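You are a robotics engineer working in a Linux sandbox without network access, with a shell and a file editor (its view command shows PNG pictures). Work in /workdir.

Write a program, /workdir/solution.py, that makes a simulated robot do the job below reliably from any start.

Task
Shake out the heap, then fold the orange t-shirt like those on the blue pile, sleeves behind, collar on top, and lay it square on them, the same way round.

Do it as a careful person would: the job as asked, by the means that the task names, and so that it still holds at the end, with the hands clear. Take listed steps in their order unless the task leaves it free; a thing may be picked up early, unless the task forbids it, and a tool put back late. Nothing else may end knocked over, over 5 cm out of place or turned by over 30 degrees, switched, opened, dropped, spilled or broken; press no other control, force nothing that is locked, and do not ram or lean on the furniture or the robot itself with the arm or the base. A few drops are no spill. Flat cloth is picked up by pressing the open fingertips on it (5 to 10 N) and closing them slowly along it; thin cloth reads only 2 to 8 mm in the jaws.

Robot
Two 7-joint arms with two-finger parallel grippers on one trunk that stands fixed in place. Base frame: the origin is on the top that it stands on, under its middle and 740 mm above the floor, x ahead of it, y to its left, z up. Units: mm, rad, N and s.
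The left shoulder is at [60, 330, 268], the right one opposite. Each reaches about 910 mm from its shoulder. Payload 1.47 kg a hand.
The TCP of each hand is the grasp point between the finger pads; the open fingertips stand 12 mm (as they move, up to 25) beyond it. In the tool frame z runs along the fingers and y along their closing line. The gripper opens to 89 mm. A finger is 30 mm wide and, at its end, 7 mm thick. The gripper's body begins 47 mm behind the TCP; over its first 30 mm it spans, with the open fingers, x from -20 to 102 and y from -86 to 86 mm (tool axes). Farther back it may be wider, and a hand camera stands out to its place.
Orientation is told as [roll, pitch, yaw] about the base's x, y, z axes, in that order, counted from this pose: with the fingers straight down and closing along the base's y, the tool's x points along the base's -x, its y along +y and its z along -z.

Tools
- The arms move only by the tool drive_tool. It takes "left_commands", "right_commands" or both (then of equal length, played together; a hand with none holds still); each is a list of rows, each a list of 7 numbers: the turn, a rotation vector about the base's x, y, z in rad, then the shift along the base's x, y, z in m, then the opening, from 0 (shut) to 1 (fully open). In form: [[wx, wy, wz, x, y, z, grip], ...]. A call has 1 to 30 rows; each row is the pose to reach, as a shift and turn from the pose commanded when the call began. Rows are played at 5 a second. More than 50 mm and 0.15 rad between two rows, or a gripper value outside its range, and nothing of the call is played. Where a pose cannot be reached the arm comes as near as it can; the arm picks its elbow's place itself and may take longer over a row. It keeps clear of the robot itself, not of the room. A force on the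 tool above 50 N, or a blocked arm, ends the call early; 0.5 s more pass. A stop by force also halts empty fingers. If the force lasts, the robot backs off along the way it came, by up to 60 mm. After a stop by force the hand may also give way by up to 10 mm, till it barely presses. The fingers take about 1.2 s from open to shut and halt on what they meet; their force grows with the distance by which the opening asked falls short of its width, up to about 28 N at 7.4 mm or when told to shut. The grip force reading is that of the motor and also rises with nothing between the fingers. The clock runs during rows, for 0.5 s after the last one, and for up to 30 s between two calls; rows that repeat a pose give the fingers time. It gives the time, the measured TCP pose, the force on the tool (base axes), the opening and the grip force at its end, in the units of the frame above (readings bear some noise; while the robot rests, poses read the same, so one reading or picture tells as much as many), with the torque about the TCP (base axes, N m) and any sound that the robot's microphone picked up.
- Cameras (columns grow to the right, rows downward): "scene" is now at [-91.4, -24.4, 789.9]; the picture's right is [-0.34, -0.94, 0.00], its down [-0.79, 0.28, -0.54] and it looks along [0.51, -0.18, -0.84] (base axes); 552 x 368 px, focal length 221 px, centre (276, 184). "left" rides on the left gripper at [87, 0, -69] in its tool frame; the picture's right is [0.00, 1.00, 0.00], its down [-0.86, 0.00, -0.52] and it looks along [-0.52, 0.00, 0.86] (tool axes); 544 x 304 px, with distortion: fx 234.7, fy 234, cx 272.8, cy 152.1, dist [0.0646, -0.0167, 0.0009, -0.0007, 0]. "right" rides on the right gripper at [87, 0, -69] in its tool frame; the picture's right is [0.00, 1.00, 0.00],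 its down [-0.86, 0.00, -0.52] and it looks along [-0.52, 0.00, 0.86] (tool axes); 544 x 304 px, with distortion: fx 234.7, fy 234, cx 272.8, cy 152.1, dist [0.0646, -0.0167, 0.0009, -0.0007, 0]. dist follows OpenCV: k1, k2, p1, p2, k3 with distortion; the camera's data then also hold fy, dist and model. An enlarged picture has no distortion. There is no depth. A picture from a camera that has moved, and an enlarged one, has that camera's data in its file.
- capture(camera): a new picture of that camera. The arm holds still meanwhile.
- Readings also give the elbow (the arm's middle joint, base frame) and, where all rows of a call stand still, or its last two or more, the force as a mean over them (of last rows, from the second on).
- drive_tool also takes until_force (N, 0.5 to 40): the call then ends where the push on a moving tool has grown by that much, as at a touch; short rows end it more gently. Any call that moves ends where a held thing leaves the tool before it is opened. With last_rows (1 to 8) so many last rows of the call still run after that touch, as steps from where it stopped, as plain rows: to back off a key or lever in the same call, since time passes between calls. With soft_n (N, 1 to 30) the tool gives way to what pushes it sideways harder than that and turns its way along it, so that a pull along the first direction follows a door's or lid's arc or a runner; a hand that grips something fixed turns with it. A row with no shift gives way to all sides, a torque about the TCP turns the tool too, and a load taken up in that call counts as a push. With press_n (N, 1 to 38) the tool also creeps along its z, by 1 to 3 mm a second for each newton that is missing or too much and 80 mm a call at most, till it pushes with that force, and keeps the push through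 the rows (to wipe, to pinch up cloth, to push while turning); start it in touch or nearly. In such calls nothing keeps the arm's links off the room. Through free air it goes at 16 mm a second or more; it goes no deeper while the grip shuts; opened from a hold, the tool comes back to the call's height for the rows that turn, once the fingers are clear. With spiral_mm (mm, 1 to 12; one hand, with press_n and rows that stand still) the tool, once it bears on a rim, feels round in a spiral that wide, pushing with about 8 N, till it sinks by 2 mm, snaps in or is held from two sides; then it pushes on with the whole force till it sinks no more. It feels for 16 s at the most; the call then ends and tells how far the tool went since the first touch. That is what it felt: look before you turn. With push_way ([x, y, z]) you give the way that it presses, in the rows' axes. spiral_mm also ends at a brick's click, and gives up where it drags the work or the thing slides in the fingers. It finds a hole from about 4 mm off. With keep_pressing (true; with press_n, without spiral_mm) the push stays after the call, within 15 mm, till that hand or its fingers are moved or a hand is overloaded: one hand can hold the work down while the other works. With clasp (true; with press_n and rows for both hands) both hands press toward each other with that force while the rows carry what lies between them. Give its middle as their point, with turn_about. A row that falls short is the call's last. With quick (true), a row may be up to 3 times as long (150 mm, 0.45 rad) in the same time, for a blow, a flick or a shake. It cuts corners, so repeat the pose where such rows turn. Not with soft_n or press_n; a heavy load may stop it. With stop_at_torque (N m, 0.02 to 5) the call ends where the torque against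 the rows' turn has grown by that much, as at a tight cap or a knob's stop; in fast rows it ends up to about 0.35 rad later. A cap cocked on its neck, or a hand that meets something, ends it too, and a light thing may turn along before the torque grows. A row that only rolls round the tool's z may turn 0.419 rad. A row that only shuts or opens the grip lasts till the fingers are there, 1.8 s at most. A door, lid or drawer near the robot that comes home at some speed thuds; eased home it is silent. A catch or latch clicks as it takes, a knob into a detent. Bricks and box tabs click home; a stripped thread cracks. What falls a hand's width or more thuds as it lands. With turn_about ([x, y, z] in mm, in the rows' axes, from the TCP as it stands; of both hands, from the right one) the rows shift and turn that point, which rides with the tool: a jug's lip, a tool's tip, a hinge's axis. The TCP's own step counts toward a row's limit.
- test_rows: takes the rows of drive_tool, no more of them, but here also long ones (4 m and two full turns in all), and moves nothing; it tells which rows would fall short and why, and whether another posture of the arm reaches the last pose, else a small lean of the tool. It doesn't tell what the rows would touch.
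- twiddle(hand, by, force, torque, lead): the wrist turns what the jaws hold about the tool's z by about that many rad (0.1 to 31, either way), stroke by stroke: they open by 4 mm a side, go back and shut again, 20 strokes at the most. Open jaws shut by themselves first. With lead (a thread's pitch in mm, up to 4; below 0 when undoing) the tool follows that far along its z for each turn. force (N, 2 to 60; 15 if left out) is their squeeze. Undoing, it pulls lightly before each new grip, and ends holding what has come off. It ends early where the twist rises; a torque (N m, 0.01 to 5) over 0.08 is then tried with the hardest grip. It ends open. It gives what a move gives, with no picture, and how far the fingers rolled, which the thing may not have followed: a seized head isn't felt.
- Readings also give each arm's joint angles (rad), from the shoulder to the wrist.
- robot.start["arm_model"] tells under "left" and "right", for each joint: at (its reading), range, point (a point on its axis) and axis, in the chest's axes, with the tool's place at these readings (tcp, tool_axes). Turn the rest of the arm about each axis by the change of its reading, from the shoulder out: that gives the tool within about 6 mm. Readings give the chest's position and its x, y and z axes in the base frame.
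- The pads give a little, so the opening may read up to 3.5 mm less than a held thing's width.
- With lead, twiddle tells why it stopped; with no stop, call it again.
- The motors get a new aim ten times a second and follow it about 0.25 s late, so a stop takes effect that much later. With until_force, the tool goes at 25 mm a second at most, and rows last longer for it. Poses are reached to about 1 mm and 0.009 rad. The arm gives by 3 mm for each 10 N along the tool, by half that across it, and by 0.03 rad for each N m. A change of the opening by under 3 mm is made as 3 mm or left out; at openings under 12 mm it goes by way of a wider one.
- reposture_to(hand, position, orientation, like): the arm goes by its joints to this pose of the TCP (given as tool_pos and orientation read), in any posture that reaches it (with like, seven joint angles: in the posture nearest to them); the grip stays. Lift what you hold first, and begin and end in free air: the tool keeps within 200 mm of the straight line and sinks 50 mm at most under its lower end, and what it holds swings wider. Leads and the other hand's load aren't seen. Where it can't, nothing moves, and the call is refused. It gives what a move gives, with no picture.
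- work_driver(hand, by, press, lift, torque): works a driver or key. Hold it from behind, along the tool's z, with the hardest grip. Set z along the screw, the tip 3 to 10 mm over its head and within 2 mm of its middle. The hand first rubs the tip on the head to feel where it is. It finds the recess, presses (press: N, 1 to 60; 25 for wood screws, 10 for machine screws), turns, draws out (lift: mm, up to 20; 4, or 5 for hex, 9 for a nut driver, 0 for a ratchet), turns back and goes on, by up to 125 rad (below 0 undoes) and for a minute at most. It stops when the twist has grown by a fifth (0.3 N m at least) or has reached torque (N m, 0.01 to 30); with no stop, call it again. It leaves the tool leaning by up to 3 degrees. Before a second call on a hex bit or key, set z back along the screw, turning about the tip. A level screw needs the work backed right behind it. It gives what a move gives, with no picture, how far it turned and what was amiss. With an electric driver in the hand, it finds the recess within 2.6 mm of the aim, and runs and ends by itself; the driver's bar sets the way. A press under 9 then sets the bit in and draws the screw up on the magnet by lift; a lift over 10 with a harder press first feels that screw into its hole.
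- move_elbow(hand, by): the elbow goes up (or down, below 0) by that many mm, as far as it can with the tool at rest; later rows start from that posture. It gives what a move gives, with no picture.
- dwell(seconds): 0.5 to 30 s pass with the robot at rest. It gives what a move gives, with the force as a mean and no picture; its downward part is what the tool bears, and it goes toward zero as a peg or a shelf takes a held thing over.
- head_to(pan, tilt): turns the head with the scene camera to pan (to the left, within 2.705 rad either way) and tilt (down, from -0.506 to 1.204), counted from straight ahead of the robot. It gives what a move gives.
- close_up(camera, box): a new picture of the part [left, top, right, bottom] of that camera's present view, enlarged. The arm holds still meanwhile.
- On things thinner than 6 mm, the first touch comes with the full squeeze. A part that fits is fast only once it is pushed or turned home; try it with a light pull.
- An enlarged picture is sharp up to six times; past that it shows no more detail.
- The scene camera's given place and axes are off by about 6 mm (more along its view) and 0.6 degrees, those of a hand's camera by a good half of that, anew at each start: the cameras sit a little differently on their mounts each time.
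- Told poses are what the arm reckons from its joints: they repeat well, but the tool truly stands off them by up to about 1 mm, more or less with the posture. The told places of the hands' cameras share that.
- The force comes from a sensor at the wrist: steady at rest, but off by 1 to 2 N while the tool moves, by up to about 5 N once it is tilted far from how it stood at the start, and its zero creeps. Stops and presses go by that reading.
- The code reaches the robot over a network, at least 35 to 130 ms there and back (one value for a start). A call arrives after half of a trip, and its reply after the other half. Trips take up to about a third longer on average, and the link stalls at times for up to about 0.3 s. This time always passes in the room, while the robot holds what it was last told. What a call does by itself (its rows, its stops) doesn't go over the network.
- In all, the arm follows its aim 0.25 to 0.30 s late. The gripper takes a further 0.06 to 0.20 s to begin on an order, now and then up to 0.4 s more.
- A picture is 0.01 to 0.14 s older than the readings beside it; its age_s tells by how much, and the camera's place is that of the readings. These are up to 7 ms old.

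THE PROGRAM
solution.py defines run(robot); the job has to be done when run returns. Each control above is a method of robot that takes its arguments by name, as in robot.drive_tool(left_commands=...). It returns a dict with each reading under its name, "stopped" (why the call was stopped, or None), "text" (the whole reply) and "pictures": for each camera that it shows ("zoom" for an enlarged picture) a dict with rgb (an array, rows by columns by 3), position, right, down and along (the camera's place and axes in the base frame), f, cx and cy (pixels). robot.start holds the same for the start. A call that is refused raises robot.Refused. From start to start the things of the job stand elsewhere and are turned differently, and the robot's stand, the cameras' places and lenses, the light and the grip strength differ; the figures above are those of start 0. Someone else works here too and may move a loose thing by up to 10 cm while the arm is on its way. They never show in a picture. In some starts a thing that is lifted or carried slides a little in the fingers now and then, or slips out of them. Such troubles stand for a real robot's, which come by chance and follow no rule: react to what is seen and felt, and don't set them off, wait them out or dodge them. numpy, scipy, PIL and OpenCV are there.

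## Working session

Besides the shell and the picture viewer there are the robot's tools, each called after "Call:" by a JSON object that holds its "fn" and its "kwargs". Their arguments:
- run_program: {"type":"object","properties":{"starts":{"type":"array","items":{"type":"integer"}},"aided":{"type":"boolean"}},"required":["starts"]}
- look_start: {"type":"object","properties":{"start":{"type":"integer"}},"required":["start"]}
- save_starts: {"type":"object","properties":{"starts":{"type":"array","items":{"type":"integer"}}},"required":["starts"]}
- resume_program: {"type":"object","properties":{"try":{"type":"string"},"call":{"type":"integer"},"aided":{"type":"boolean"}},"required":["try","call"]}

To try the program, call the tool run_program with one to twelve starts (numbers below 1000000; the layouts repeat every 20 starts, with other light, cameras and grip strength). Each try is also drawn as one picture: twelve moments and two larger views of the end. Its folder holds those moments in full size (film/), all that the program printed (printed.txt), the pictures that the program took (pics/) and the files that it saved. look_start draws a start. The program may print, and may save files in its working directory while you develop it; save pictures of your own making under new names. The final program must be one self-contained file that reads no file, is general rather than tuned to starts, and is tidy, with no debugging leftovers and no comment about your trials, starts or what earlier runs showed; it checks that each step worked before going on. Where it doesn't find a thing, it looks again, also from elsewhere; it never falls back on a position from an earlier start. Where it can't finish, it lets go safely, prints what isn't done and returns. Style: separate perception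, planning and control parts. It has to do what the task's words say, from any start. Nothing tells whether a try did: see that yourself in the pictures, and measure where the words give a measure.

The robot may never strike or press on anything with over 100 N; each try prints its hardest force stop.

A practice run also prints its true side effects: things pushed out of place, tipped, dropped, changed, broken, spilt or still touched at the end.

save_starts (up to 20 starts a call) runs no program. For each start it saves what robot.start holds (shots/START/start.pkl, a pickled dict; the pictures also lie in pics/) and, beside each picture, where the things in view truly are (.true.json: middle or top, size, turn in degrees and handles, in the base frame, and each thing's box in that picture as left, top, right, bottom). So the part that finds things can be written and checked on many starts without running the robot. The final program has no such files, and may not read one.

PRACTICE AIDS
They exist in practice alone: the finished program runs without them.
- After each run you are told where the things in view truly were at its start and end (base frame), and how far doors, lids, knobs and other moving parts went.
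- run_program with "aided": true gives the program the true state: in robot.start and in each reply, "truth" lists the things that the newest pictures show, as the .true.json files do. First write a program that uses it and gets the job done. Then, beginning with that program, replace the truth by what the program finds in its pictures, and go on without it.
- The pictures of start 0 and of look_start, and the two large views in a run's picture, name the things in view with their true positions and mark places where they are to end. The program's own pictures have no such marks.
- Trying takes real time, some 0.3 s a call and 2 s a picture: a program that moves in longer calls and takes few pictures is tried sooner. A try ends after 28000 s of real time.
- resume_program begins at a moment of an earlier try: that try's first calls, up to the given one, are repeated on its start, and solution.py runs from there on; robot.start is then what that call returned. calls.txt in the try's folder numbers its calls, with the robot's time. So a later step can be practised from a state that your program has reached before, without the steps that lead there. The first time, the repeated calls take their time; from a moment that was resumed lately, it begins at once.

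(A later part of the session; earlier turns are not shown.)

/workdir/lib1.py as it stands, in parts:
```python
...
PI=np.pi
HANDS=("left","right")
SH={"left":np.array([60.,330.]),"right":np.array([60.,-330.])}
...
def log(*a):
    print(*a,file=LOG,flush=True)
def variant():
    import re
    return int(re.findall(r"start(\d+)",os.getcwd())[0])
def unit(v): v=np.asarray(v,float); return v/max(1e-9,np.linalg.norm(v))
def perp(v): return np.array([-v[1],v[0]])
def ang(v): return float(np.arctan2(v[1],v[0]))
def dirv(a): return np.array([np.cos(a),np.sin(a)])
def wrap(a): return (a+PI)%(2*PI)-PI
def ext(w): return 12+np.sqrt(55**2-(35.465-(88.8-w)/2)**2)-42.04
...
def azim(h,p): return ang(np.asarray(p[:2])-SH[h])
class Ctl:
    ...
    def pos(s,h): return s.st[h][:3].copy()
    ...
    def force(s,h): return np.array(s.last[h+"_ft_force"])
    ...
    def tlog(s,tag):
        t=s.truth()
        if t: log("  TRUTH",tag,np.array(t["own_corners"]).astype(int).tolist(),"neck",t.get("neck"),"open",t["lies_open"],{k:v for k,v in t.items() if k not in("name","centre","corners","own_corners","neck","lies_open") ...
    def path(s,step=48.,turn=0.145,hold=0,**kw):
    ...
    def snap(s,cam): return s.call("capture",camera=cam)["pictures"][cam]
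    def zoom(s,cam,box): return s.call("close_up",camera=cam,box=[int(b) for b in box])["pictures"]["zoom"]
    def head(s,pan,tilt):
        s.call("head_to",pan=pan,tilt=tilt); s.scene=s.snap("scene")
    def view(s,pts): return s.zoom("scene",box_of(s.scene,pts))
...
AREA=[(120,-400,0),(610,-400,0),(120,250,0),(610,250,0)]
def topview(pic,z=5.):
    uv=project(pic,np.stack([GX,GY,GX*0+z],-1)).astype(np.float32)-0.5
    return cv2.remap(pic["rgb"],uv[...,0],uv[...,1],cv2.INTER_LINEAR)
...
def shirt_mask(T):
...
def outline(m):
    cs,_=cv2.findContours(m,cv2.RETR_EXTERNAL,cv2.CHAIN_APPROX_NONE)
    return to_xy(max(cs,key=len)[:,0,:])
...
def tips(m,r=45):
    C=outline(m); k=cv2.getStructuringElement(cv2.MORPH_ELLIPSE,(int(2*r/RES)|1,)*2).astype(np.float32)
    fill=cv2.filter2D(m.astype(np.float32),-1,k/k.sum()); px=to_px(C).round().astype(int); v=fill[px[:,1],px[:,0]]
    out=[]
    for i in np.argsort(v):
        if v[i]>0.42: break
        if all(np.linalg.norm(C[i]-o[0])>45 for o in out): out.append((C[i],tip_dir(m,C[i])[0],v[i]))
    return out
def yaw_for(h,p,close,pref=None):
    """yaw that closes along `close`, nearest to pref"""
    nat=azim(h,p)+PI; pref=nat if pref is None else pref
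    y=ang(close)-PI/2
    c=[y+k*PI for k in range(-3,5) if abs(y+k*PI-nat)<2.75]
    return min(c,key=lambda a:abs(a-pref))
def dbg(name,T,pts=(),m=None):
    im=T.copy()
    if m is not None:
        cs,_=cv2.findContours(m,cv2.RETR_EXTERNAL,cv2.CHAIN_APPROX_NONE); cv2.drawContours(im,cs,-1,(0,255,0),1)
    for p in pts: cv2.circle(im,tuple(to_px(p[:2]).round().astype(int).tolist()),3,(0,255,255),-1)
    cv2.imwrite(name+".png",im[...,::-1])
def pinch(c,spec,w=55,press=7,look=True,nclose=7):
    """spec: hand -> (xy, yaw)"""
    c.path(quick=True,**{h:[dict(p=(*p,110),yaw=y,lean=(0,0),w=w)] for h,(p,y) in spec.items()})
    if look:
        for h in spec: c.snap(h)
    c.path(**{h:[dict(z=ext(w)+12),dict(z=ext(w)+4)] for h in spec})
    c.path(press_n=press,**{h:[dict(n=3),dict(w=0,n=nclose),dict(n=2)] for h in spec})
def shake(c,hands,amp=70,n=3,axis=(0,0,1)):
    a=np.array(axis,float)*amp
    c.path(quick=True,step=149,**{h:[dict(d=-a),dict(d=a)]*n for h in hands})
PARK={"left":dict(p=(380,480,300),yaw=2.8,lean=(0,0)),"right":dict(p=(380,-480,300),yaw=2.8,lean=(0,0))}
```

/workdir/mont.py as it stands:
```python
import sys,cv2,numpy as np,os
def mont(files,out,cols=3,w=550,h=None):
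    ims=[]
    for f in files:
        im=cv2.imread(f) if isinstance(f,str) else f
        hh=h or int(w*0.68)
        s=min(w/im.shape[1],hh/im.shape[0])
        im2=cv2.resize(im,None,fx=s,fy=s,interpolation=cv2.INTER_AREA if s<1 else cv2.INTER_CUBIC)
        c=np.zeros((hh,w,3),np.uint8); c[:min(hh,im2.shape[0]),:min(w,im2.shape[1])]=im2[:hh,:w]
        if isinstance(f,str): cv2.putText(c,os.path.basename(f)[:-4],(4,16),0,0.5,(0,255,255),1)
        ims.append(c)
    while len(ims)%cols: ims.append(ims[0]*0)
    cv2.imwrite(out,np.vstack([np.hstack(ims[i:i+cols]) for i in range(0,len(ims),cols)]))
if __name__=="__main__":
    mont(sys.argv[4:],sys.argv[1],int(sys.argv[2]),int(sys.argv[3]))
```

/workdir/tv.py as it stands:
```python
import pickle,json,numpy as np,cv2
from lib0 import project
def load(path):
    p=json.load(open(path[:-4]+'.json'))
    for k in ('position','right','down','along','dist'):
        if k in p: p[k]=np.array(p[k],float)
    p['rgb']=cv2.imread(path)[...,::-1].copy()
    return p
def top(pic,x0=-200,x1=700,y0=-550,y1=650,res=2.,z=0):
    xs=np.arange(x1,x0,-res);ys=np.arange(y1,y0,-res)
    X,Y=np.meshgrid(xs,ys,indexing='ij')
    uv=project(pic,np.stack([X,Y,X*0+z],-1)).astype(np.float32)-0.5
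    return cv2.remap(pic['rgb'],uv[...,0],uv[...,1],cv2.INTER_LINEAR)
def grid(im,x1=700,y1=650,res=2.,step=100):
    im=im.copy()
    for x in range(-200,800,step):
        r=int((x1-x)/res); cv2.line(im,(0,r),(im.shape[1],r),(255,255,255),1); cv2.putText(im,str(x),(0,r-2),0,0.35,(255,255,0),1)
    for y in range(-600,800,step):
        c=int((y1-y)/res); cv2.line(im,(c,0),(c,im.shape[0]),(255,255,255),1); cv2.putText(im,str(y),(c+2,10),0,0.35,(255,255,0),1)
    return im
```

View /workdir/tmp/m.png

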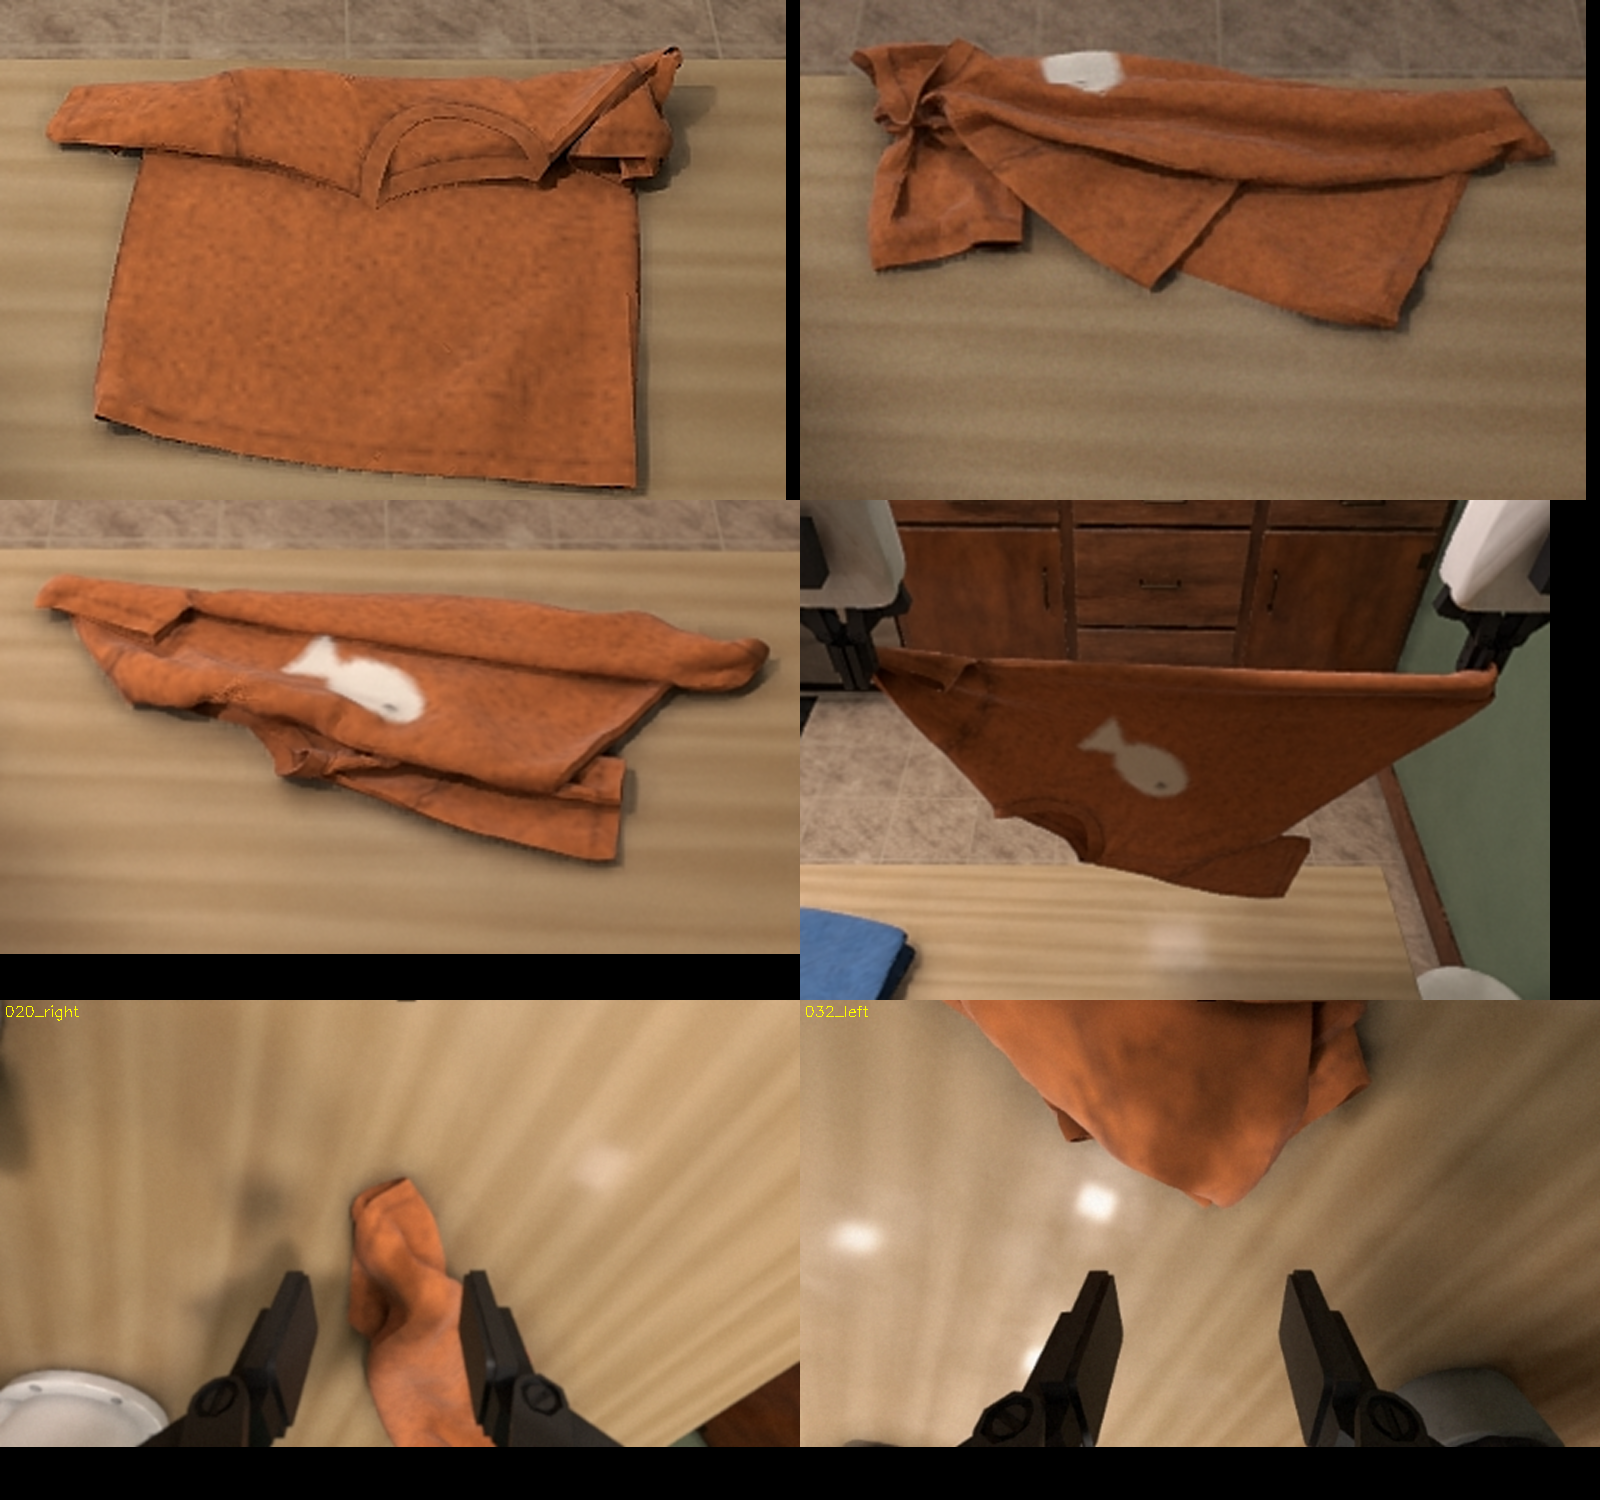

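```bash
cd /workdir; cat > mock.py <<'EOF'
"""Dry run: checks row limits and python errors only."""
import sys,os,pickle,numpy as np,importlib.util,shutil
from scipy.spatial.transform import Rotation as Rot
sys.path.insert(0,'/workdir')
import tv
class Refused(Exception): pass
class Mock:
    Refused=Refused
    def __init__(s,pic,truth):
        s.start=pickle.load(open('/workdir/shots/0/start.pkl','rb')); s.t=0; s.pic=pic; s.truth=truth
        s.s={k:v for k,v in s.start.items() if k!='pictures'}; s.s['truth']=truth; s.start['truth']=truth
    def out(s,**k): s.s['time']=round(s.t,1); return dict(s.s,pictures={},**k)
    def drive_tool(s,quick=False,**k):
        for h in('left','right'):
            rows=k.get(h+'_commands')
            if not rows: continue
            assert 1<=len(rows)<=30
            r=np.array([[0]*7]+rows); m=3 if quick else 1
            assert np.all(np.linalg.norm(np.diff(r[:,3:6],axis=0),axis=1)<=0.05*m+1e-9),'shift'
            assert np.all(np.linalg.norm(np.diff(r[:,:3],axis=0),axis=1)<=0.15*m+1e-9),('turn',np.linalg.norm(np.diff(r[:,:3],axis=0),axis=1))
            s.s[h+'_tool_pos']=list(np.array(s.s[h+'_tool_pos'])+r[-1,3:6]*1000)
            s.s[h+'_orientation']=list((Rot.from_rotvec(r[-1,:3])*Rot.from_euler('xyz',s.s[h+'_orientation'])).as_euler('xyz'))
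            s.s[h+'_width']=max(4,round(r[-1,6]*88.8,1)); n=len(rows)
        s.t+=0.6+0.2*n; return s.out()
    def capture(s,camera): return dict(stopped=None,pictures={camera:s.start['pictures'][camera]})
    def close_up(s,camera,box): return dict(stopped=None,pictures={'zoom':s.pic})
    def __getattr__(s,n): return lambda **k:s.out()
if __name__=='__main__':
    d='/workdir/tmp/mock_start'+(sys.argv[1] if len(sys.argv)>1 else '0'); shutil.rmtree(d,ignore_errors=True); os.makedirs(d); os.chdir(d)
    sp=importlib.util.spec_from_file_location('sol','/workdir/solution.py'); m=importlib.util.module_from_spec(sp); sp.loader.exec_module(m)
    truth=[dict(name='orange t-shirt',own_corners=[[271,-187,3],[311,103,6],[507,145,7],[499,-251,17]],neck=[476,-109,6],lies_open=.6,centre=[470,-69,10])]
    R=Mock(tv.load('/workdir/runs/006_start46/pics/047_zoom.png'),truth); m.run(R); print('mock ok',R.t)
EOF
python3 - <<'EOF'
import re
s=open('/workdir/lib1.py').read()
a=s.index('def pinch(');b=s.index('def shake(')
s=s[:a]+'''def pinch(c,spec,w=50,press=7,look=True,nclose=6,wig=0.3,z0=0):
    """spec: hand -> (xy, yaw)"""
    c.path(quick=True,**{h:[dict(p=(*p,110),yaw=y,lean=reach_lean(h,p),w=w)] for h,(p,y) in spec.items()})
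    if look:
        for h in spec: c.snap(h)
    c.path(**{h:[dict(z=ext(w)+12+z0),dict(z=ext(w)+2+z0)] for h in spec})
    c.path(press_n=press,**{h:[dict(n=3)]+[dict(w=w*(1-k/nclose),d=(wig*(-1)**k,0,0)) for k in range(1,nclose+1)]+[dict(n=2)] for h in spec})
def reach_lean(h,p):
    d=np.asarray(p[:2])-SH[h]; z=p[2] if len(p)>2 else 60
    for a in np.arange(0,1.2,0.05):
        if np.hypot(np.linalg.norm(d)-246*np.sin(a)-76*np.cos(a),z+246*np.cos(a)-76*np.sin(a)-268)<615: break
    return unit(d)*a
def at(h,p,z,**k): return dict(p=(p[0],p[1],z),lean=reach_lean(h,(p[0],p[1],z)),**k)
def pair(mid,a,span): return {"left":np.array(mid)+dirv(a)*span/2,"right":np.array(mid)-dirv(a)*span/2}
def line(c):
    l,r=c.pos("left"),c.pos("right"); return (l+r)[:2]/2,ang(l-r),np.linalg.norm((l-r)[:2])
def carry(c,way,**kw):
    """way: list of (mid, z, angle, span); the hands turn with their line"""
    m0,a0,s0=line(c); z0=c.pos("left")[2]; y0={h:c.st[h][3]-a0 for h in HANDS}; out={h:[] for h in HANDS}
    for mid,z,a,span in way:
        n=max(1,int(np.ceil(abs(a-a0)/0.3)))
        for k in range(1,n+1):
            f=k/n; aa=a0+f*(a-a0); P=pair(m0+f*(np.array(mid)-m0),aa,s0+f*(span-s0))
            for h in HANDS: out[h].append(at(h,P[h],z0+f*(z-z0),yaw=y0[h]+aa))
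        m0,a0,s0,z0=np.array(mid,float),a,span,z
    return c.path(**out,**kw)
def stretch(c,most=540,f=3):
    m,a,s=line(c); z=c.pos("left")[2]; P=pair(m,a,most)
    c.path(until_force=f,**{h:dict(p=(*P[h],z)) for h in HANDS})
    m,a,s=line(c); log("span",round(s),"tension",(c.force("right")-c.force("left"))[:2]@dirv(a)/2); return s
def release(c,hands=HANDS,w=45,up=110):
    c.path(**{h:[dict(w=w,n=3),dict(n=1),dict(z=up)] for h in hands})
def park(c): c.path(quick=True,**{h:[dict(p=PARK[h]["p"],lean=(0,0),yaw=np.clip(c.st[h][3],1.2,4.9))] for h in HANDS})
def look(c,tag,pts=()):
    T=topview(c.view(AREA)); m=shirt_mask(T); c.tlog(tag); dbg(f"d{c.n:03d}_{tag}",T,pts,m); return T,m
def hangview(c,tag):
    c.view([(380,-350,550),(380,250,550),(380,-350,0),(380,250,0)]); c.tlog(tag)
'''+s[b:]
open('/workdir/lib1.py','w').write(s)
EOF
cat lib1.py > solution.py; cat >> solution.py <<'EOF'
def corners(c): return np.array(c.truth()["own_corners"])[:,:2],np.array(c.truth()["neck"])[:2]
def two(c,P,close,out=True,**k):
    """P: two points; close: closing directions"""
    i=int(np.argmax([p[1]-0.3*p[0] for p in P])); idx={"left":i,"right":1-i}; spec={}
    for h in HANDS:
        j=idx[h]; cam=ang(P[j]-P[1-j]); nat=azim(h,P[j])+PI
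        spec[h]=(P[j],yaw_for(h,P[j],close[j],nat+wrap(cam+PI-nat) if out else nat))
    pinch(c,spec,**k); return idx
def run(robot):
    c=Ctl(robot); v=variant()//20%6
    c.path(quick=True,left=PARK["left"],right=PARK["right"])
    c.head(0.0,0.9)
    T,m=look(c,"heap"); K,N=corners(c); C=outline(m)
    tp=tips(m); P=[];D=[]
    for k in (2,3):
        p,d,_=min(tp,key=lambda t:np.linalg.norm(t[0]-K[k]))
        if np.linalg.norm(p-K[k])>45: d=unit(K[k]-K[5-k]); p=K[k]+15*d
        P.append(p-20*d); D.append(perp(d))
    two(c,P,D,w=55,wig=0.3*(v%2))
    m0,a,s=line(c)
    carry(c,[(m0,150,a,s),((350,-100),480,PI/2,220)])
    shake(c,HANDS,amp=120,n=2)
    carry(c,[((350,-100),480,PI/2,330)]); s=stretch(c)-10
    carry(c,[((350,-100),480,PI/2,s)]); shake(c,HANDS,amp=100,n=2); hangview(c,"SS")
    carry(c,[((200,-60),430,PI/2,s),((290,-70),370,PI/2,s),((540,-100),60,PI/2,s)])
    release(c); park(c); T,m=look(c,"laySS"); K,N=corners(c)
    e=unit(K[1]-K[0]); n=perp(e); n*=np.sign(n@(N-K[0]))
    if v%3==0: P=[K[0]+20*e+8*n,K[1]-20*e+8*n]; D=[n,n]; w=50
    elif v%3==1: P=[K[0]+18*e+14*n,K[1]-18*e+14*n]; D=[n,n]; w=36
    else: P=[K[0]+15*e+15*n,K[1]-15*e+15*n]; D=[unit(n-e),unit(n+e)]; w=50
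    two(c,P,D,w=w,wig=0.3*(v%2))
    m0,a,s=line(c)
    carry(c,[(m0,100,a,s),((400,-60),490,PI/2,s-20)]); s=stretch(c,300)-6
    carry(c,[((400,-60),490,PI/2,s)]); shake(c,HANDS,amp=100,n=2,axis=(0,0,1) if v<3 else (1,0,0)); hangview(c,"HH")
    if v%2==0: carry(c,[((620,-70),470,PI/2,s),((540,-70),400,PI/2,s),((215,-70),60,PI/2,s),((160,-70),32,PI/2,s)])
    else: carry(c,[((350,-70),480,PI/2,s),((620,-70),460,PI/2,s),((480,-70),340,PI/2,s),((215,-70),60,PI/2,s),((160,-70),32,PI/2,s)],quick=True)
    release(c); park(c); T,m=look(c,"layHH"); K,N=corners(c)
    c.view([(400,-330,0),(610,-330,0),(400,200,0),(610,200,0)])
    # shoulders
    ax=unit(N-(K[0]+K[1])/2); e=perp(ax); off=[110,146,185,110,146,205][v]; P=[]
    C=outline(m)
    for sg in (1,-1):
        lat=(C-N)@e*sg; o=min(off,lat[(C-N)@ax>-120].max()-20)
        sel=C[np.abs(lat-o)<4]; p=sel[np.argmax(sel@ax)]; P.append(p-10*ax)
    two(c,P,[ax,ax],w=46,wig=0.3*(v%2))
    m0,a,s=line(c)
    carry(c,[(m0,100,a,s),((380,-60),480,PI/2,s-10)]); s=stretch(c,s+20)-6
    carry(c,[((380,-60),480,PI/2,s)]); shake(c,HANDS,amp=80,n=2); hangview(c,"shoulders")
    carry(c,[((150,-70),450,PI/2,s),((230,-70),380,PI/2,s),((520,-70),70,PI/2,s),((560,-70),32,PI/2,s)])
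    release(c); park(c); T,m=look(c,"laysh"); K,N=corners(c)
    # side folds
    for side in (1,-1):
        hm=(K[0]+K[1])/2; ax=unit(N-hm); e=perp(ax)*side
        H=K[:2][np.argmax(K[:2]@e)]; S=K[2:][np.argmax(K[2:]@e)]
        half=[88,80,88,80,88,80][v]
        P={"left":H-10*e+18*ax,"right":S-14*e-16*ax}
        if side<0: P={"right":P["left"],"left":P["right"]}
        if side<0 and v>=3: P={"right":P["left"],"left":P["right"]}
        if side>0 and v>=3: P={"right":P["left"],"left":P["right"]}
        pinch(c,{h:(P[h],yaw_for(h,P[h],e)) for h in HANDS},w=40,wig=0.3*(v%2))
        way={}
        for h in HANDS:
            r=(P[h]-hm)@e-half
            way[h]=[at(h,P[h]-e*r*(1-np.cos(t)),27+0.75*r*np.sin(t)+8*t/PI) for t in np.linspace(0,PI,9)[1:]]
        c.path(**way); release(c,w=36); park(c); T,m=look(c,"fold")
EOF
for v in 0 20 100; do python3 mock.py $v; done
```

```text
mock ok 87.19999999999997
mock ok 85.59999999999997
mock ok 86.99999999999996
```

```bash
cd /workdir; sed -i 's/((150,-70),450,PI\/2,s),((230,-70),380,PI\/2,s),((520,-70),70,PI\/2,s),((560,-70),32,PI\/2,s)/((180,-20),450,PI\/2,s),((250,-20),385,PI\/2,s),((535,-20),70,PI\/2,s),((575,-20),32,PI\/2,s)/' solution.py; python3 mock.py 60
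```

```text
mock ok 85.79999999999997
```

Call:
{"fn": "run_program", "kwargs": {"starts": [8,28,45,68,85,108], "aided": true}}

```text
start 8: the program ran to its end; ended at 141 s after 67 calls; force stops 0; side effects: none; picture: runs/007_start8/film.png
truly, at the start (base frame, mm): orange t-shirt middle [392.0, -119.0, 32.0], its own corners (two of the hem, then the upper outer ends) [[471.0, -115.0, 1.0], [399.0, -124.0, 1.0], [343.0, -21.0, 1.0], [447.0, -196.0, 1.0]], the middle of its top edge [308.0, -97.0, 5.0], 20% lying open
truly, at the end (base frame, mm): orange t-shirt middle [447.0, -8.0, 11.0], its own corners (two of the hem, then the upper outer ends) [[231.0, -65.0, 16.0], [233.0, -13.0, 12.0], [522.0, 49.0, 12.0], [552.0, -3.0, 42.0]], the middle of its top edge [564.0, 2.0, 2.0], 44% lying open; folded blue t-shirt middle [355.0, 379.0, 31.0], turned 88.0 degrees; folded blue t-shirt middle [345.0, 378.0, 10.0], turned 85.0 degrees; yellow dish towel middle [181.0, 691.0, 29.0], its own corners [[67.0, 745.0, 6.0], [165.0, 699.0, 1.0], [259.0, 643.0, 1.0], [150.0, 630.0, 1.0]], 16% lying open

start 28: the program ran to its end; ended at 136 s after 67 calls; force stops 0; side effects: none; picture: runs/007_start28/film.png
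truly, at the start (base frame, mm): orange t-shirt middle [392.0, -119.0, 32.0], its own corners (two of the hem, then the upper outer ends) [[471.0, -115.0, 1.0], [399.0, -124.0, 1.0], [343.0, -21.0, 1.0], [447.0, -196.0, 1.0]], the middle of its top edge [308.0, -97.0, 5.0], 20% lying open
truly, at the end (base frame, mm): orange t-shirt middle [464.0, -72.0, 12.0], its own corners (two of the hem, then the upper outer ends) [[283.0, -173.0, 2.0], [263.0, -46.0, 17.0], [558.0, 3.0, 4.0], [479.0, -157.0, 7.0]], the middle of its top edge [620.0, -109.0, -16.0], 37% lying open; folded blue t-shirt middle [355.0, 379.0, 31.0], turned 88.0 degrees; folded blue t-shirt middle [345.0, 378.0, 10.0], turned 85.0 degrees; yellow dish towel middle [181.0, 691.0, 29.0], its own corners [[67.0, 745.0, 6.0], [165.0, 699.0, 1.0], [259.0, 643.0, 1.0], [150.0, 630.0, 1.0]], 16% lying open

start 45: the program ran to its end; ended at 135 s after 67 calls; force stops 0; side effects: none; picture: runs/007_start45/film.png
truly, at the start (base frame, mm): orange t-shirt middle [398.0, -101.0, 32.0], its own corners (two of the hem, then the upper outer ends) [[319.0, -105.0, 1.0], [391.0, -96.0, 1.0], [447.0, -199.0, 1.0], [343.0, -24.0, 1.0]], the middle of its top edge [482.0, -123.0, 5.0], 20% lying open
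truly, at the end (base frame, mm): orange t-shirt middle [440.0, -21.0, 9.0], its own corners (two of the hem, then the upper outer ends) [[223.0, 9.0, 25.0], [223.0, -35.0, 11.0], [490.0, -65.0, 32.0], [515.0, 0.0, 14.0]], the middle of its top edge [597.0, -13.0, -9.0], 46% lying open; folded blue t-shirt middle [361.0, 370.0, 31.0], turned 75.0 degrees; folded blue t-shirt middle [351.0, 370.0, 10.0], turned 73.0 degrees; yellow dish towel middle [180.0, 691.0, 29.0], its own corners [[67.0, 745.0, 6.0], [165.0, 699.0, 1.0], [259.0, 643.0, 1.0], [150.0, 630.0, 1.0]], 16% lying open

start 68: the program ran to its end; ended at 132 s after 70 calls; force stops 1, the hardest at 50 N; side effects: none; picture: runs/007_start68/film.png
truly, at the start (base frame, mm): orange t-shirt middle [392.0, -119.0, 32.0], its own corners (two of the hem, then the upper outer ends) [[471.0, -115.0, 1.0], [399.0, -124.0, 1.0], [343.0, -21.0, 1.0], [447.0, -196.0, 1.0]], the middle of its top edge [308.0, -97.0, 5.0], 20% lying open
truly, at the end (base frame, mm): orange t-shirt middle [294.0, -103.0, 16.0], its own corners (two of the hem, then the upper outer ends) [[306.0, 41.0, 2.0], [158.0, -49.0, 2.0], [381.0, -15.0, 2.0], [360.0, -83.0, 5.0]], the middle of its top edge [314.0, -40.0, 13.0], 28% lying open; folded blue t-shirt middle [355.0, 379.0, 31.0], turned 88.0 degrees; folded blue t-shirt middle [345.0, 378.0, 10.0], turned 85.0 degrees

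start 85: the program ran to its end; ended at 137 s after 67 calls; force stops 0; side effects: none; picture: runs/007_start85/film.png
truly, at the start (base frame, mm): orange t-shirt middle [398.0, -101.0, 32.0], its own corners (two of the hem, then the upper outer ends) [[319.0, -105.0, 1.0], [391.0, -96.0, 1.0], [447.0, -199.0, 1.0], [343.0, -24.0, 1.0]], the middle of its top edge [482.0, -123.0, 5.0], 20% lying open
truly, at the end (base frame, mm): orange t-shirt middle [421.0, -33.0, 7.0], its own corners (two of the hem, then the upper outer ends) [[196.0, -25.0, 18.0], [197.0, -57.0, 11.0], [504.0, 8.0, 28.0], [513.0, -82.0, 8.0]], the middle of its top edge [600.0, -25.0, -27.0], 45% lying open; folded blue t-shirt middle [361.0, 370.0, 31.0], turned 75.0 degrees; folded blue t-shirt middle [351.0, 370.0, 10.0], turned 73.0 degrees; yellow dish towel middle [181.0, 691.0, 29.0], its own corners [[67.0, 745.0, 6.0], [165.0, 699.0, 1.0], [259.0, 643.0, 1.0], [150.0, 630.0, 1.0]], 16% lying open

start 108: the program ran to its end; ended at 139 s after 67 calls; force stops 0; side effects: none; picture: runs/007_start108/film.png
truly, at the start (base frame, mm): orange t-shirt middle [392.0, -119.0, 32.0], its own corners (two of the hem, then the upper outer ends) [[471.0, -115.0, 1.0], [399.0, -124.0, 1.0], [343.0, -21.0, 1.0], [447.0, -196.0, 1.0]], the middle of its top edge [308.0, -97.0, 5.0], 20% lying open
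truly, at the end (base frame, mm): orange t-shirt middle [432.0, -35.0, 8.0], its own corners (two of the hem, then the upper outer ends) [[202.0, -48.0, 15.0], [211.0, -41.0, 10.0], [523.0, -73.0, 15.0], [525.0, -7.0, 24.0]], the middle of its top edge [606.0, -24.0, -34.0], 42% lying open; folded blue t-shirt middle [355.0, 379.0, 31.0], turned 88.0 degrees; folded blue t-shirt middle [345.0, 378.0, 10.0], turned 85.0 degrees; yellow dish towel middle [180.0, 691.0, 29.0], its own corners [[67.0, 745.0, 6.0], [165.0, 699.0, 1.0], [259.0, 643.0, 1.0], [150.0, 630.0, 1.0]], 16% lying open
```

```bash
cd /workdir; for s in 8 28 45 68 85 108; do echo == $s; grep -E "TRUTH|span|SHORT|stopped in" runs/007_start$s/log.txt | grep -v heap | cut -c1-125; done
python3 - <<'EOF'
from mont import mont
import glob
fs=[]
for s in [8,28,45,68,85,108]:
    z=sorted(glob.glob(f'runs/007_start{s}/pics/*zoom.png'))
    z=z[1:5]+z[6:]
    fs+=(z+[z[-1]]*8)[:8]
mont([f for i in range(6) for f in fs[i*8:i*8+4]],'tmp/m.png',4,450,300)
mont([f for i in range(6) for f in fs[i*8+4:i*8+8]],'tmp/m2.png',4,450,300)
EOF
```

```text
== 8
[13] drive_tool t=22.8 real=40 stopped in row 2 (right hand): the force on the tool changed by as much as was asked; the comm
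span 420 tension 2.550315573261783
  TRUTH SS [[363, -276, 184], [350, 24, 191], [346, 98, 456], [347, -319, 458]] neck [353.0, -140.0, 362.0] open 0.11 {'top_z
  TRUTH laySS [[381, -258, 2], [394, 28, 1], [534, 73, 3], [548, -320, 19]] neck [471.0, -140.0, 6.0] open 0.55 {'top_z': 40.
[27] drive_tool t=51.8 real=21 stopped in row 1 (right hand): the force on the tool changed by as much as was asked; the comm
span 265 tension 2.3001072354571668
  TRUTH HH [[402, -211, 461], [402, 90, 461], [388, 112, 205], [454, -239, 229]] neck [411.0, -102.0, 152.0] open 0.14 {'top_
  SHORT left 30 [160.   59.6  32.    4.7   0.    0.    0. ] [0.236, -0.278, 1.002, 2.833, 0.482, 0.515, 2.365]
  SHORT right 41 [ 160.  -199.6   32.     1.6    0.     0.     0. ] [1.3, -0.929, -0.918, 3.163, -0.935, 0.913, 2.89]
  TRUTH layHH [[198, -217, 19], [189, 75, 15], [415, 119, 1], [413, -254, 27]] neck [463.0, -111.0, 2.0] open 0.69 {'top_z': 
span 238 tension 0.19980917263217457
  TRUTH shoulders [[375, -210, 129], [324, 70, 106], [418, 103, 376], [383, -204, 464]] neck [405.0, -43.0, 410.0] open 0.15 
  TRUTH laysh [[251, -172, 12], [223, 136, 8], [519, 143, 5], [568, -170, 24]] neck [558.0, 0.0, 2.0] open 0.78 {'top_z': 40.
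  TRUTH fold [[239, -151, 12], [231, 14, 12], [523, 62, 12], [570, -162, 24]] neck [560.0, 10.0, 2.0] open 0.62 {'top_z': 51.
  TRUTH fold [[231, -65, 16], [233, -13, 12], [522, 49, 12], [552, -3, 42]] neck [564.0, 2.0, 2.0] open 0.44 {'top_z': 51.0}
== 28
[13] drive_tool t=24.9 real=40 stopped in row 2 (right hand): the force on the tool changed by as much as was asked; the comm
span 426 tension 2.5499530034843243
  TRUTH SS [[361, -273, 190], [354, 30, 200], [349, 106, 467], [349, -313, 467]] neck [342.0, -126.0, 360.0] open 0.12 {'top_
  TRUTH laySS [[374, -246, 2], [358, 42, 2], [518, 82, 12], [563, -316, 22]] neck [473.0, -127.0, 6.0] open 0.56 {'top_z': 38
[27] drive_tool t=55.1 real=43 stopped in row 1 (left hand): the force on the tool changed by as much as was asked; the comma
span 275 tension 2.6999983957242026
  TRUTH HH [[403, -210, 456], [401, 89, 449], [396, 84, 169], [428, -272, 229]] neck [407.0, -126.0, 126.0] open 0.13 {'top_z
  SHORT left 62 [160.   64.6  32.    4.7   0.    0.    0. ] [0.113, -0.34, 1.023, 2.794, 0.529, 0.599, 2.232]
  SHORT right 73 [ 160.  -204.6   32.     1.6    0.     0.     0. ] [-2.204, 0.764, 2.693, 3.136, -0.45, 0.764, 2.503]
  TRUTH layHH [[233, -222, 18], [196, 64, 2], [468, 93, 8], [424, -266, 9]] neck [550.0, -127.0, 2.0] open 0.79 {'top_z': 38.
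span 304 tension 0.14950625811579393
  TRUTH shoulders [[358, -212, 103], [358, 86, 97], [364, 137, 394], [394, -237, 419]] neck [418.0, -49.0, 420.0] open 0.17 {
  TRUTH laysh [[225, -173, 2], [219, 137, 7], [531, 205, 11], [525, -197, 13]] neck [603.0, -21.0, -24.0] open 0.88 {'top_z':
  TRUTH fold [[218, -162, 2], [218, -6, 20], [525, -69, 15], [523, -195, 14]] neck [610.0, -10.0, -22.0] open 0.63 {'top_z': 
[59] drive_tool t=120.0 real=4 stopped in row 7 (right hand): the arm was blocked (upper arm on something outside); the comma
  TRUTH fold [[283, -173, 2], [263, -46, 17], [558, 3, 4], [479, -157, 7]] neck [620.0, -109.0, -16.0] open 0.37 {'top_z': 50
== 45
[13] drive_tool t=25.1 real=49 stopped in row 2 (left hand): the force on the tool changed by as much as was asked; the comma
span 448 tension 2.75
  TRUTH SS [[333, 104, 200], [343, -194, 179], [356, -309, 461], [351, 126, 462]] neck [346.0, -68.0, 364.0] open 0.13 {'top_
  TRUTH laySS [[326, 115, 2], [376, -170, 2], [571, -276, 9], [545, 130, 26]] neck [480.0, -56.0, 2.0] open 0.57 {'top_z': 48
[27] drive_tool t=52.7 real=22 stopped in row 1 (left hand): the force on the tool changed by as much as was asked; the comma
span 270 tension 2.9499755181374114
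  TRUTH HH [[388, 86, 468], [383, -211, 461], [368, -191, 239], [391, 86, 212]] neck [406.0, -118.0, 142.0] open 0.15 {'top_z
  SHORT left 31 [160.   62.   32.    2.3   0.    0.    0. ] [0.265, -0.276, 0.965, 2.84, 0.471, 0.515, 0.003]
  SHORT right 60 [ 160.  -202.    32.     0.8    0.     0.     0. ] [0.447, -0.728, 0.415, 3.157, 0.421, 0.714, 2.798]
  TRUTH layHH [[173, 61, 4], [207, -227, 2], [358, -218, 4], [442, 74, 7]] neck [450.0, -137.0, 2.0] open 0.66 {'top_z': 44.0
span 335 tension 0.2
  TRUTH shoulders [[341, 122, 125], [354, -167, 91], [386, -235, 365], [386, 125, 423]] neck [415.0, -78.0, 413.0] open 0.16 
  TRUTH laysh [[244, 169, 6], [213, -142, 4], [490, -188, 14], [540, 169, 7]] neck [591.0, -31.0, 2.0] open 0.83 {'top_z': 30
  TRUTH fold [[226, 34, 24], [214, -128, 5], [496, -188, 17], [517, -3, 14]] neck [596.0, -7.0, -6.0] open 0.61 {'top_z': 53.
  TRUTH fold [[223, 9, 25], [223, -35, 11], [490, -65, 32], [515, 0, 14]] neck [597.0, -13.0, -9.0] open 0.46 {'top_z': 54.0}
== 68
[9] drive_tool t=10.4 real=21 stopped in row 4 (left hand): the held thing left the tool; the commanded pose is now the measu
span 540 tension -0.050749651891668614
  TRUTH SS [[471, -115, 1], [399, -124, 1], [344, -21, 6], [451, -195, 1]] neck [308.0, -97.0, 5.0] open 0.2 {'top_z': 110.0}
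  TRUTH laySS [[471, -115, 1], [399, -124, 1], [344, -21, 6], [451, -195, 1]] neck [308.0, -97.0, 5.0] open 0.2 {'top_z': 110
[21] drive_tool t=35.9 real=6 stopped in row 12 (left hand): the arm was blocked (arm near the other arm); the commanded pose
  SHORT left 14 [418.7 -36.5  24.6   0.7  -0.   -0.   50. ] [0.37, 0.457, 0.428, 2.1, -0.297, 0.651, -1.417]
  SHORT right 13 [ 438.3 -156.5   24.6    3.1   -0.     0.    50. ] [0.04, 0.202, 0.361, 2.449, -0.145, 0.506, 0.651]
[27] drive_tool t=48.4 real=40 stopped in row 1 (left hand): the force on the tool changed by as much as was asked; the comma
span 186 tension 1.2996808376606528
  TRUTH HH [[377, 13, 314], [355, 50, 375], [295, -112, 293], [408, -157, 383]] neck [350.0, -126.0, 333.0] open 0.18 {'top_z
  SHORT right 8 [ 160.  -159.8   32.     2.8    0.     0.     0. ] [1.473, -0.656, -0.75, 3.152, -0.77, 0.634, 1.833]
  TRUTH layHH [[298, 6, 2], [200, 32, 2], [262, -148, 1], [220, -159, 15]] neck [234.0, -104.0, 10.0] open 0.28 {'top_z': 76.
  SHORT left 10 [ 1.198e+02 -1.569e+02  2.510e+01 -1.000e-01 -0.000e+00 -0.000e+00
  SHORT left 261 [ 361.4 -125.2  321.7    2.6    0.     0.     0. ] [2.347, 0.541, -1.141, 1.894, 0.56, 1.075, -1.545]
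  SHORT right 164 [239.9 -76.1 321.7   5.8   0.    0.    0. ] [2.035, -0.97, -1.056, 2.611, -0.85, 1.285, 0.901]
  SHORT left 429 [380.    4.1 480.    4.6   0.    0.    0. ] [2.353, 0.538, -1.147, 1.897, 0.557, 1.077, -1.536]
  SHORT right 332 [ 380.  -124.1  480.     7.7    0.     0.     0. ] [2.026, -0.997, -1.037, 2.604, -0.846, 1.325, 0.799]
  SHORT left 8 [ 159.5 -193.8  157.     6.9   -0.     0.     0. ] [2.349, 0.545, -1.138, 1.885, 0.559, 1.08, -1.527]
span 150 tension 0.5741363124995498
  SHORT left 434 [380.   11.9 480.   10.9   0.    0.    0. ] [2.344, 0.55, -1.141, 1.878, 0.562, 1.089, -1.51]
  SHORT right 332 [ 380.  -131.9  480.    14.2    0.     0.     0. ] [2.255, -1.187, -1.131, 2.515, -1.0, 1.501, 0.794]
  TRUTH shoulders [[295, -31, 2], [168, -48, 2], [284, -72, 142], [249, -135, 139]] neck [237.0, -93.0, 105.0] open 0.19 {'to
  SHORT left 333 [250.   51.9 385.   17.1   0.    0.    0. ] [2.347, 0.564, -1.175, 1.848, 0.574, 1.126, -1.384]
  SHORT right 209 [250.  -91.9 385.   20.5   0.    0.    0. ] [2.592, -1.627, -1.059, 2.452, -1.197, 1.929, 0.78]
  SHORT left 360 [575.   51.9  32.   17.1   0.    0.    0. ] [1.852, 0.871, -0.902, 1.71, 0.819, 0.97, -1.714]
  SHORT right 169 [575.  -91.9  32.   20.5   0.    0.    0. ] [2.466, -1.658, -1.522, 2.211, -1.597, 1.651, 0.342]
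  SHORT left 19 [ 313.  -195.5  110.    19.6    0.    -0.    45. ] [1.897, 0.764, -0.963, 1.719, 0.717, 1.052, -1.66]
  SHORT right 24 [410.7 -54.6 110.   23.2  -0.    0.   45. ] [2.47, -1.587, -1.391, 2.197, -1.477, 1.716, 0.354]
  SHORT left 374 [350.2 204.  214.5  11.   -0.   -0.   45. ] [1.044, 0.384, 0.047, 1.909, -0.024, 0.841, -2.114]
  SHORT right 255 [ 394.3 -306.8  212.2   12.4   -0.     0.    45. ] [2.452, -1.756, -1.288, 2.232, -1.543, 1.899, 1.236]
  SHORT left 579 [380.  480.  300.    4.9   0.    0.   45. ] [-0.175, 1.705, 1.927, 2.026, -1.534, 1.936, -3.068]
  SHORT right 384 [ 380.  -480.   300.     4.9    0.     0.    45. ] [1.806, -0.342, -1.292, 2.461, -0.456, 0.82, 3.067]
  TRUTH laysh [[342, 19, 2], [172, -49, 2], [405, -46, 3], [377, -119, 7]] neck [338.0, -65.0, 13.0] open 0.29 {'top_z': 57.0
  SHORT left 57 [384.  -49.5 110.    2.6   0.    0.   40. ] [-0.208, 1.721, 1.93, 2.051, -1.543, 1.925, -3.054]
  SHORT right 150 [352.1   1.  110.    2.6   0.    0.   40. ] [0.963, -0.126, -0.469, 2.508, -0.033, 0.73, 2.972]
  SHORT left 85 [332.6 -65.2  25.8   4.6  -0.   -0.   40. ] [-0.194, 1.796, 1.927, 2.056, -1.606, 1.962, -3.051]
  SHORT right 76 [ 399.6 -140.7   25.8    0.7   -0.     0.    40. ] [0.962, -0.08, -0.469, 2.532, 0.005, 0.658, 2.937]
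  SHORT left 153 [428.8  23.1  35.    4.6   0.    0.    0. ] [-0.195, 1.759, 1.85, 2.068, -1.607, 1.897, -3.06]
  SHORT right 174 [369.3  29.   35.    0.7   0.    0.    0. ] [0.969, -0.005, -0.45, 2.491, 0.007, 0.651, 3.005]
  SHORT left 9 [322.8 -71.4 110.    4.5  -0.   -0.   36. ] [-0.199, 1.728, 1.881, 2.105, -1.581, 1.899, -3.012]
  SHORT right 11 [ 405.3 -131.5  110.     0.6   -0.     0.    36. ] [0.951, -0.045, -0.469, 2.463, 0.012, 0.714, 2.997]
  SHORT left 551 [380.  480.  300.    4.5   0.    0.   36. ] [-0.265, 1.752, 1.925, 2.124, -1.536, 1.969, -3.061]
  SHORT right 334 [ 380.  -480.   300.     1.2    0.     0.    36. ] [0.892, -0.251, -0.489, 2.543, -0.166, 0.817, 2.927]
  TRUTH fold [[342, 19, 2], [172, -49, 2], [405, -46, 3], [377, -119, 7]] neck [338.0, -65.0, 13.0] open 0.29 {'top_z': 57.0}
  SHORT left 134 [192.6 -49.9 110.    2.6   0.    0.   40. ] [-0.264, 1.752, 1.925, 2.122, -1.532, 1.97, -3.06]
  SHORT right 81 [370.7 -98.7 110.    2.6   0.   -0.   40. ] [0.939, -0.232, -0.494, 2.545, -0.157, 0.799, 2.648]
  SHORT left 82 [325.7 -37.7  25.8   4.5  -0.    0.   40. ] [-0.278, 1.763, 1.897, 2.135, -1.55, 1.955, -3.06]
  SHORT right 77 [ 394.4 -171.7   25.8    1.1    0.     0.    40. ] [0.941, -0.145, -0.504, 2.585, -0.117, 0.677, 2.615]
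[67] drive_tool t=126.5 real=15 stopped in row 5 (right hand): the force on the tool passed its limit at 50 N (the readings a
  SHORT left 301 [380.  480.  300.    4.5   0.    0.   36. ] [-0.721, 2.059, 2.433, 2.545, -1.1, 2.438, -3.07]
  SHORT right 208 [ 380.  -480.   300.     1.2    0.     0.    36. ] [0.768, -0.607, -0.597, 2.569, -0.363, 1.11, 2.442]
  TRUTH fold [[306, 41, 2], [158, -49, 2], [381, -15, 2], [360, -83, 5]] neck [314.0, -40.0, 13.0] open 0.28 {'top_z': 59.0}
== 85
[13] drive_tool t=23.2 real=46 stopped in row 2 (left hand): the force on the tool changed by as much as was asked; the comma
span 452 tension 2.9499993487932756
  TRUTH SS [[342, 65, 196], [352, -233, 207], [352, -316, 461], [350, 116, 469]] neck [353.0, -85.0, 357.0] open 0.13 {'top_z
  TRUTH laySS [[346, 87, 6], [349, -208, 1], [559, -326, 2], [551, 110, 32]] neck [482.0, -89.0, 2.0] open 0.59 {'top_z': 48.
[27] drive_tool t=53.4 real=25 stopped in row 1 (right hand): the force on the tool changed by as much as was asked; the comm
span 297 tension 2.9999891168160158
  TRUTH HH [[399, 94, 464], [391, -219, 445], [382, -220, 161], [384, 95, 155]] neck [359.0, -85.0, 90.0] open 0.14 {'top_z':
  SHORT left 32 [160.   75.5  32.    4.7   0.    0.    0. ] [0.232, -0.354, 1.007, 2.876, 0.607, 0.539, 2.251]
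  SHORT right 34 [ 160.  -215.5   32.     1.6    0.     0.     0. ] [1.473, -1.567, -1.361, 3.164, -1.367, 1.562, 3.061]
  TRUTH layHH [[175, 76, 2], [181, -229, 1], [451, -234, 1], [445, 87, 7]] neck [559.0, -96.0, 2.0] open 0.86 {'top_z': 29.0}
span 302 tension 0.6999990412492643
  TRUTH shoulders [[354, 84, 79], [378, -211, 78], [403, -268, 379], [373, 146, 389]] neck [416.0, -63.0, 458.0] open 0.14 {'
  TRUTH laysh [[202, 139, 2], [198, -172, 2], [509, -220, 2], [514, 193, 11]] neck [602.0, -23.0, -28.0] open 0.93 {'top_z': 
  TRUTH fold [[198, -4, 15], [198, -158, 2], [509, -219, 5], [513, -62, 12]] neck [602.0, -6.0, -29.0] open 0.67 {'top_z': 28
  TRUTH fold [[196, -25, 18], [197, -57, 11], [504, 8, 28], [513, -82, 8]] neck [600.0, -25.0, -27.0] open 0.45 {'top_z': 29.
== 108
[13] drive_tool t=28.5 real=49 stopped in row 3 (left hand): the force on the tool changed by as much as was asked; the comma
span 460 tension 2.79996729664727
  TRUTH SS [[360, -257, 200], [363, 34, 207], [348, 122, 466], [350, -313, 463]] neck [339.0, -101.0, 350.0] open 0.13 {'top_
  TRUTH laySS [[358, -247, 2], [343, 63, 2], [578, 129, 10], [565, -313, 20]] neck [467.0, -86.0, 6.0] open 0.64 {'top_z': 29
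[27] drive_tool t=58.2 real=15 stopped in row 1 (right hand): the force on the tool changed by as much as was asked; the comm
span 290 tension 2.74930071452024
  TRUTH HH [[382, -219, 465], [386, 89, 483], [381, 103, 151], [385, -240, 161]] neck [357.0, -94.0, 104.0] open 0.18 {'top_z
  SHORT left 66 [160.   72.2  32.    2.3   0.    0.    0. ] [0.377, -0.272, 0.7, 2.833, 0.344, 0.55, -0.03]
  SHORT right 70 [ 160.  -212.2   32.     0.8    0.     0.     0. ] [0.375, -0.78, 0.415, 3.163, 0.428, 0.754, 2.723]
  TRUTH layHH [[181, -224, 2], [195, 92, 8], [533, 100, 4], [529, -224, 2]] neck [602.0, -91.0, -10.0] open 0.9 {'top_z': 35.
span 379 tension 0.9002634896264206
  TRUTH shoulders [[340, -219, 91], [364, 85, 90], [377, 145, 405], [410, -253, 413]] neck [409.0, -68.0, 423.0] open 0.16 {'
  TRUTH laysh [[208, -194, 2], [209, 130, 7], [529, 200, 8], [532, -234, 7]] neck [603.0, -27.0, -39.0] open 0.93 {'top_z': 2
  TRUTH fold [[204, -174, 3], [213, -28, 11], [527, -70, 16], [531, -228, 9]] neck [606.0, -9.0, -37.0] open 0.67 {'top_z': 2
  TRUTH fold [[202, -48, 15], [211, -41, 10], [523, -73, 15], [525, -7, 24]] neck [606.0, -24.0, -34.0] open 0.42 {'top_z': 3
```

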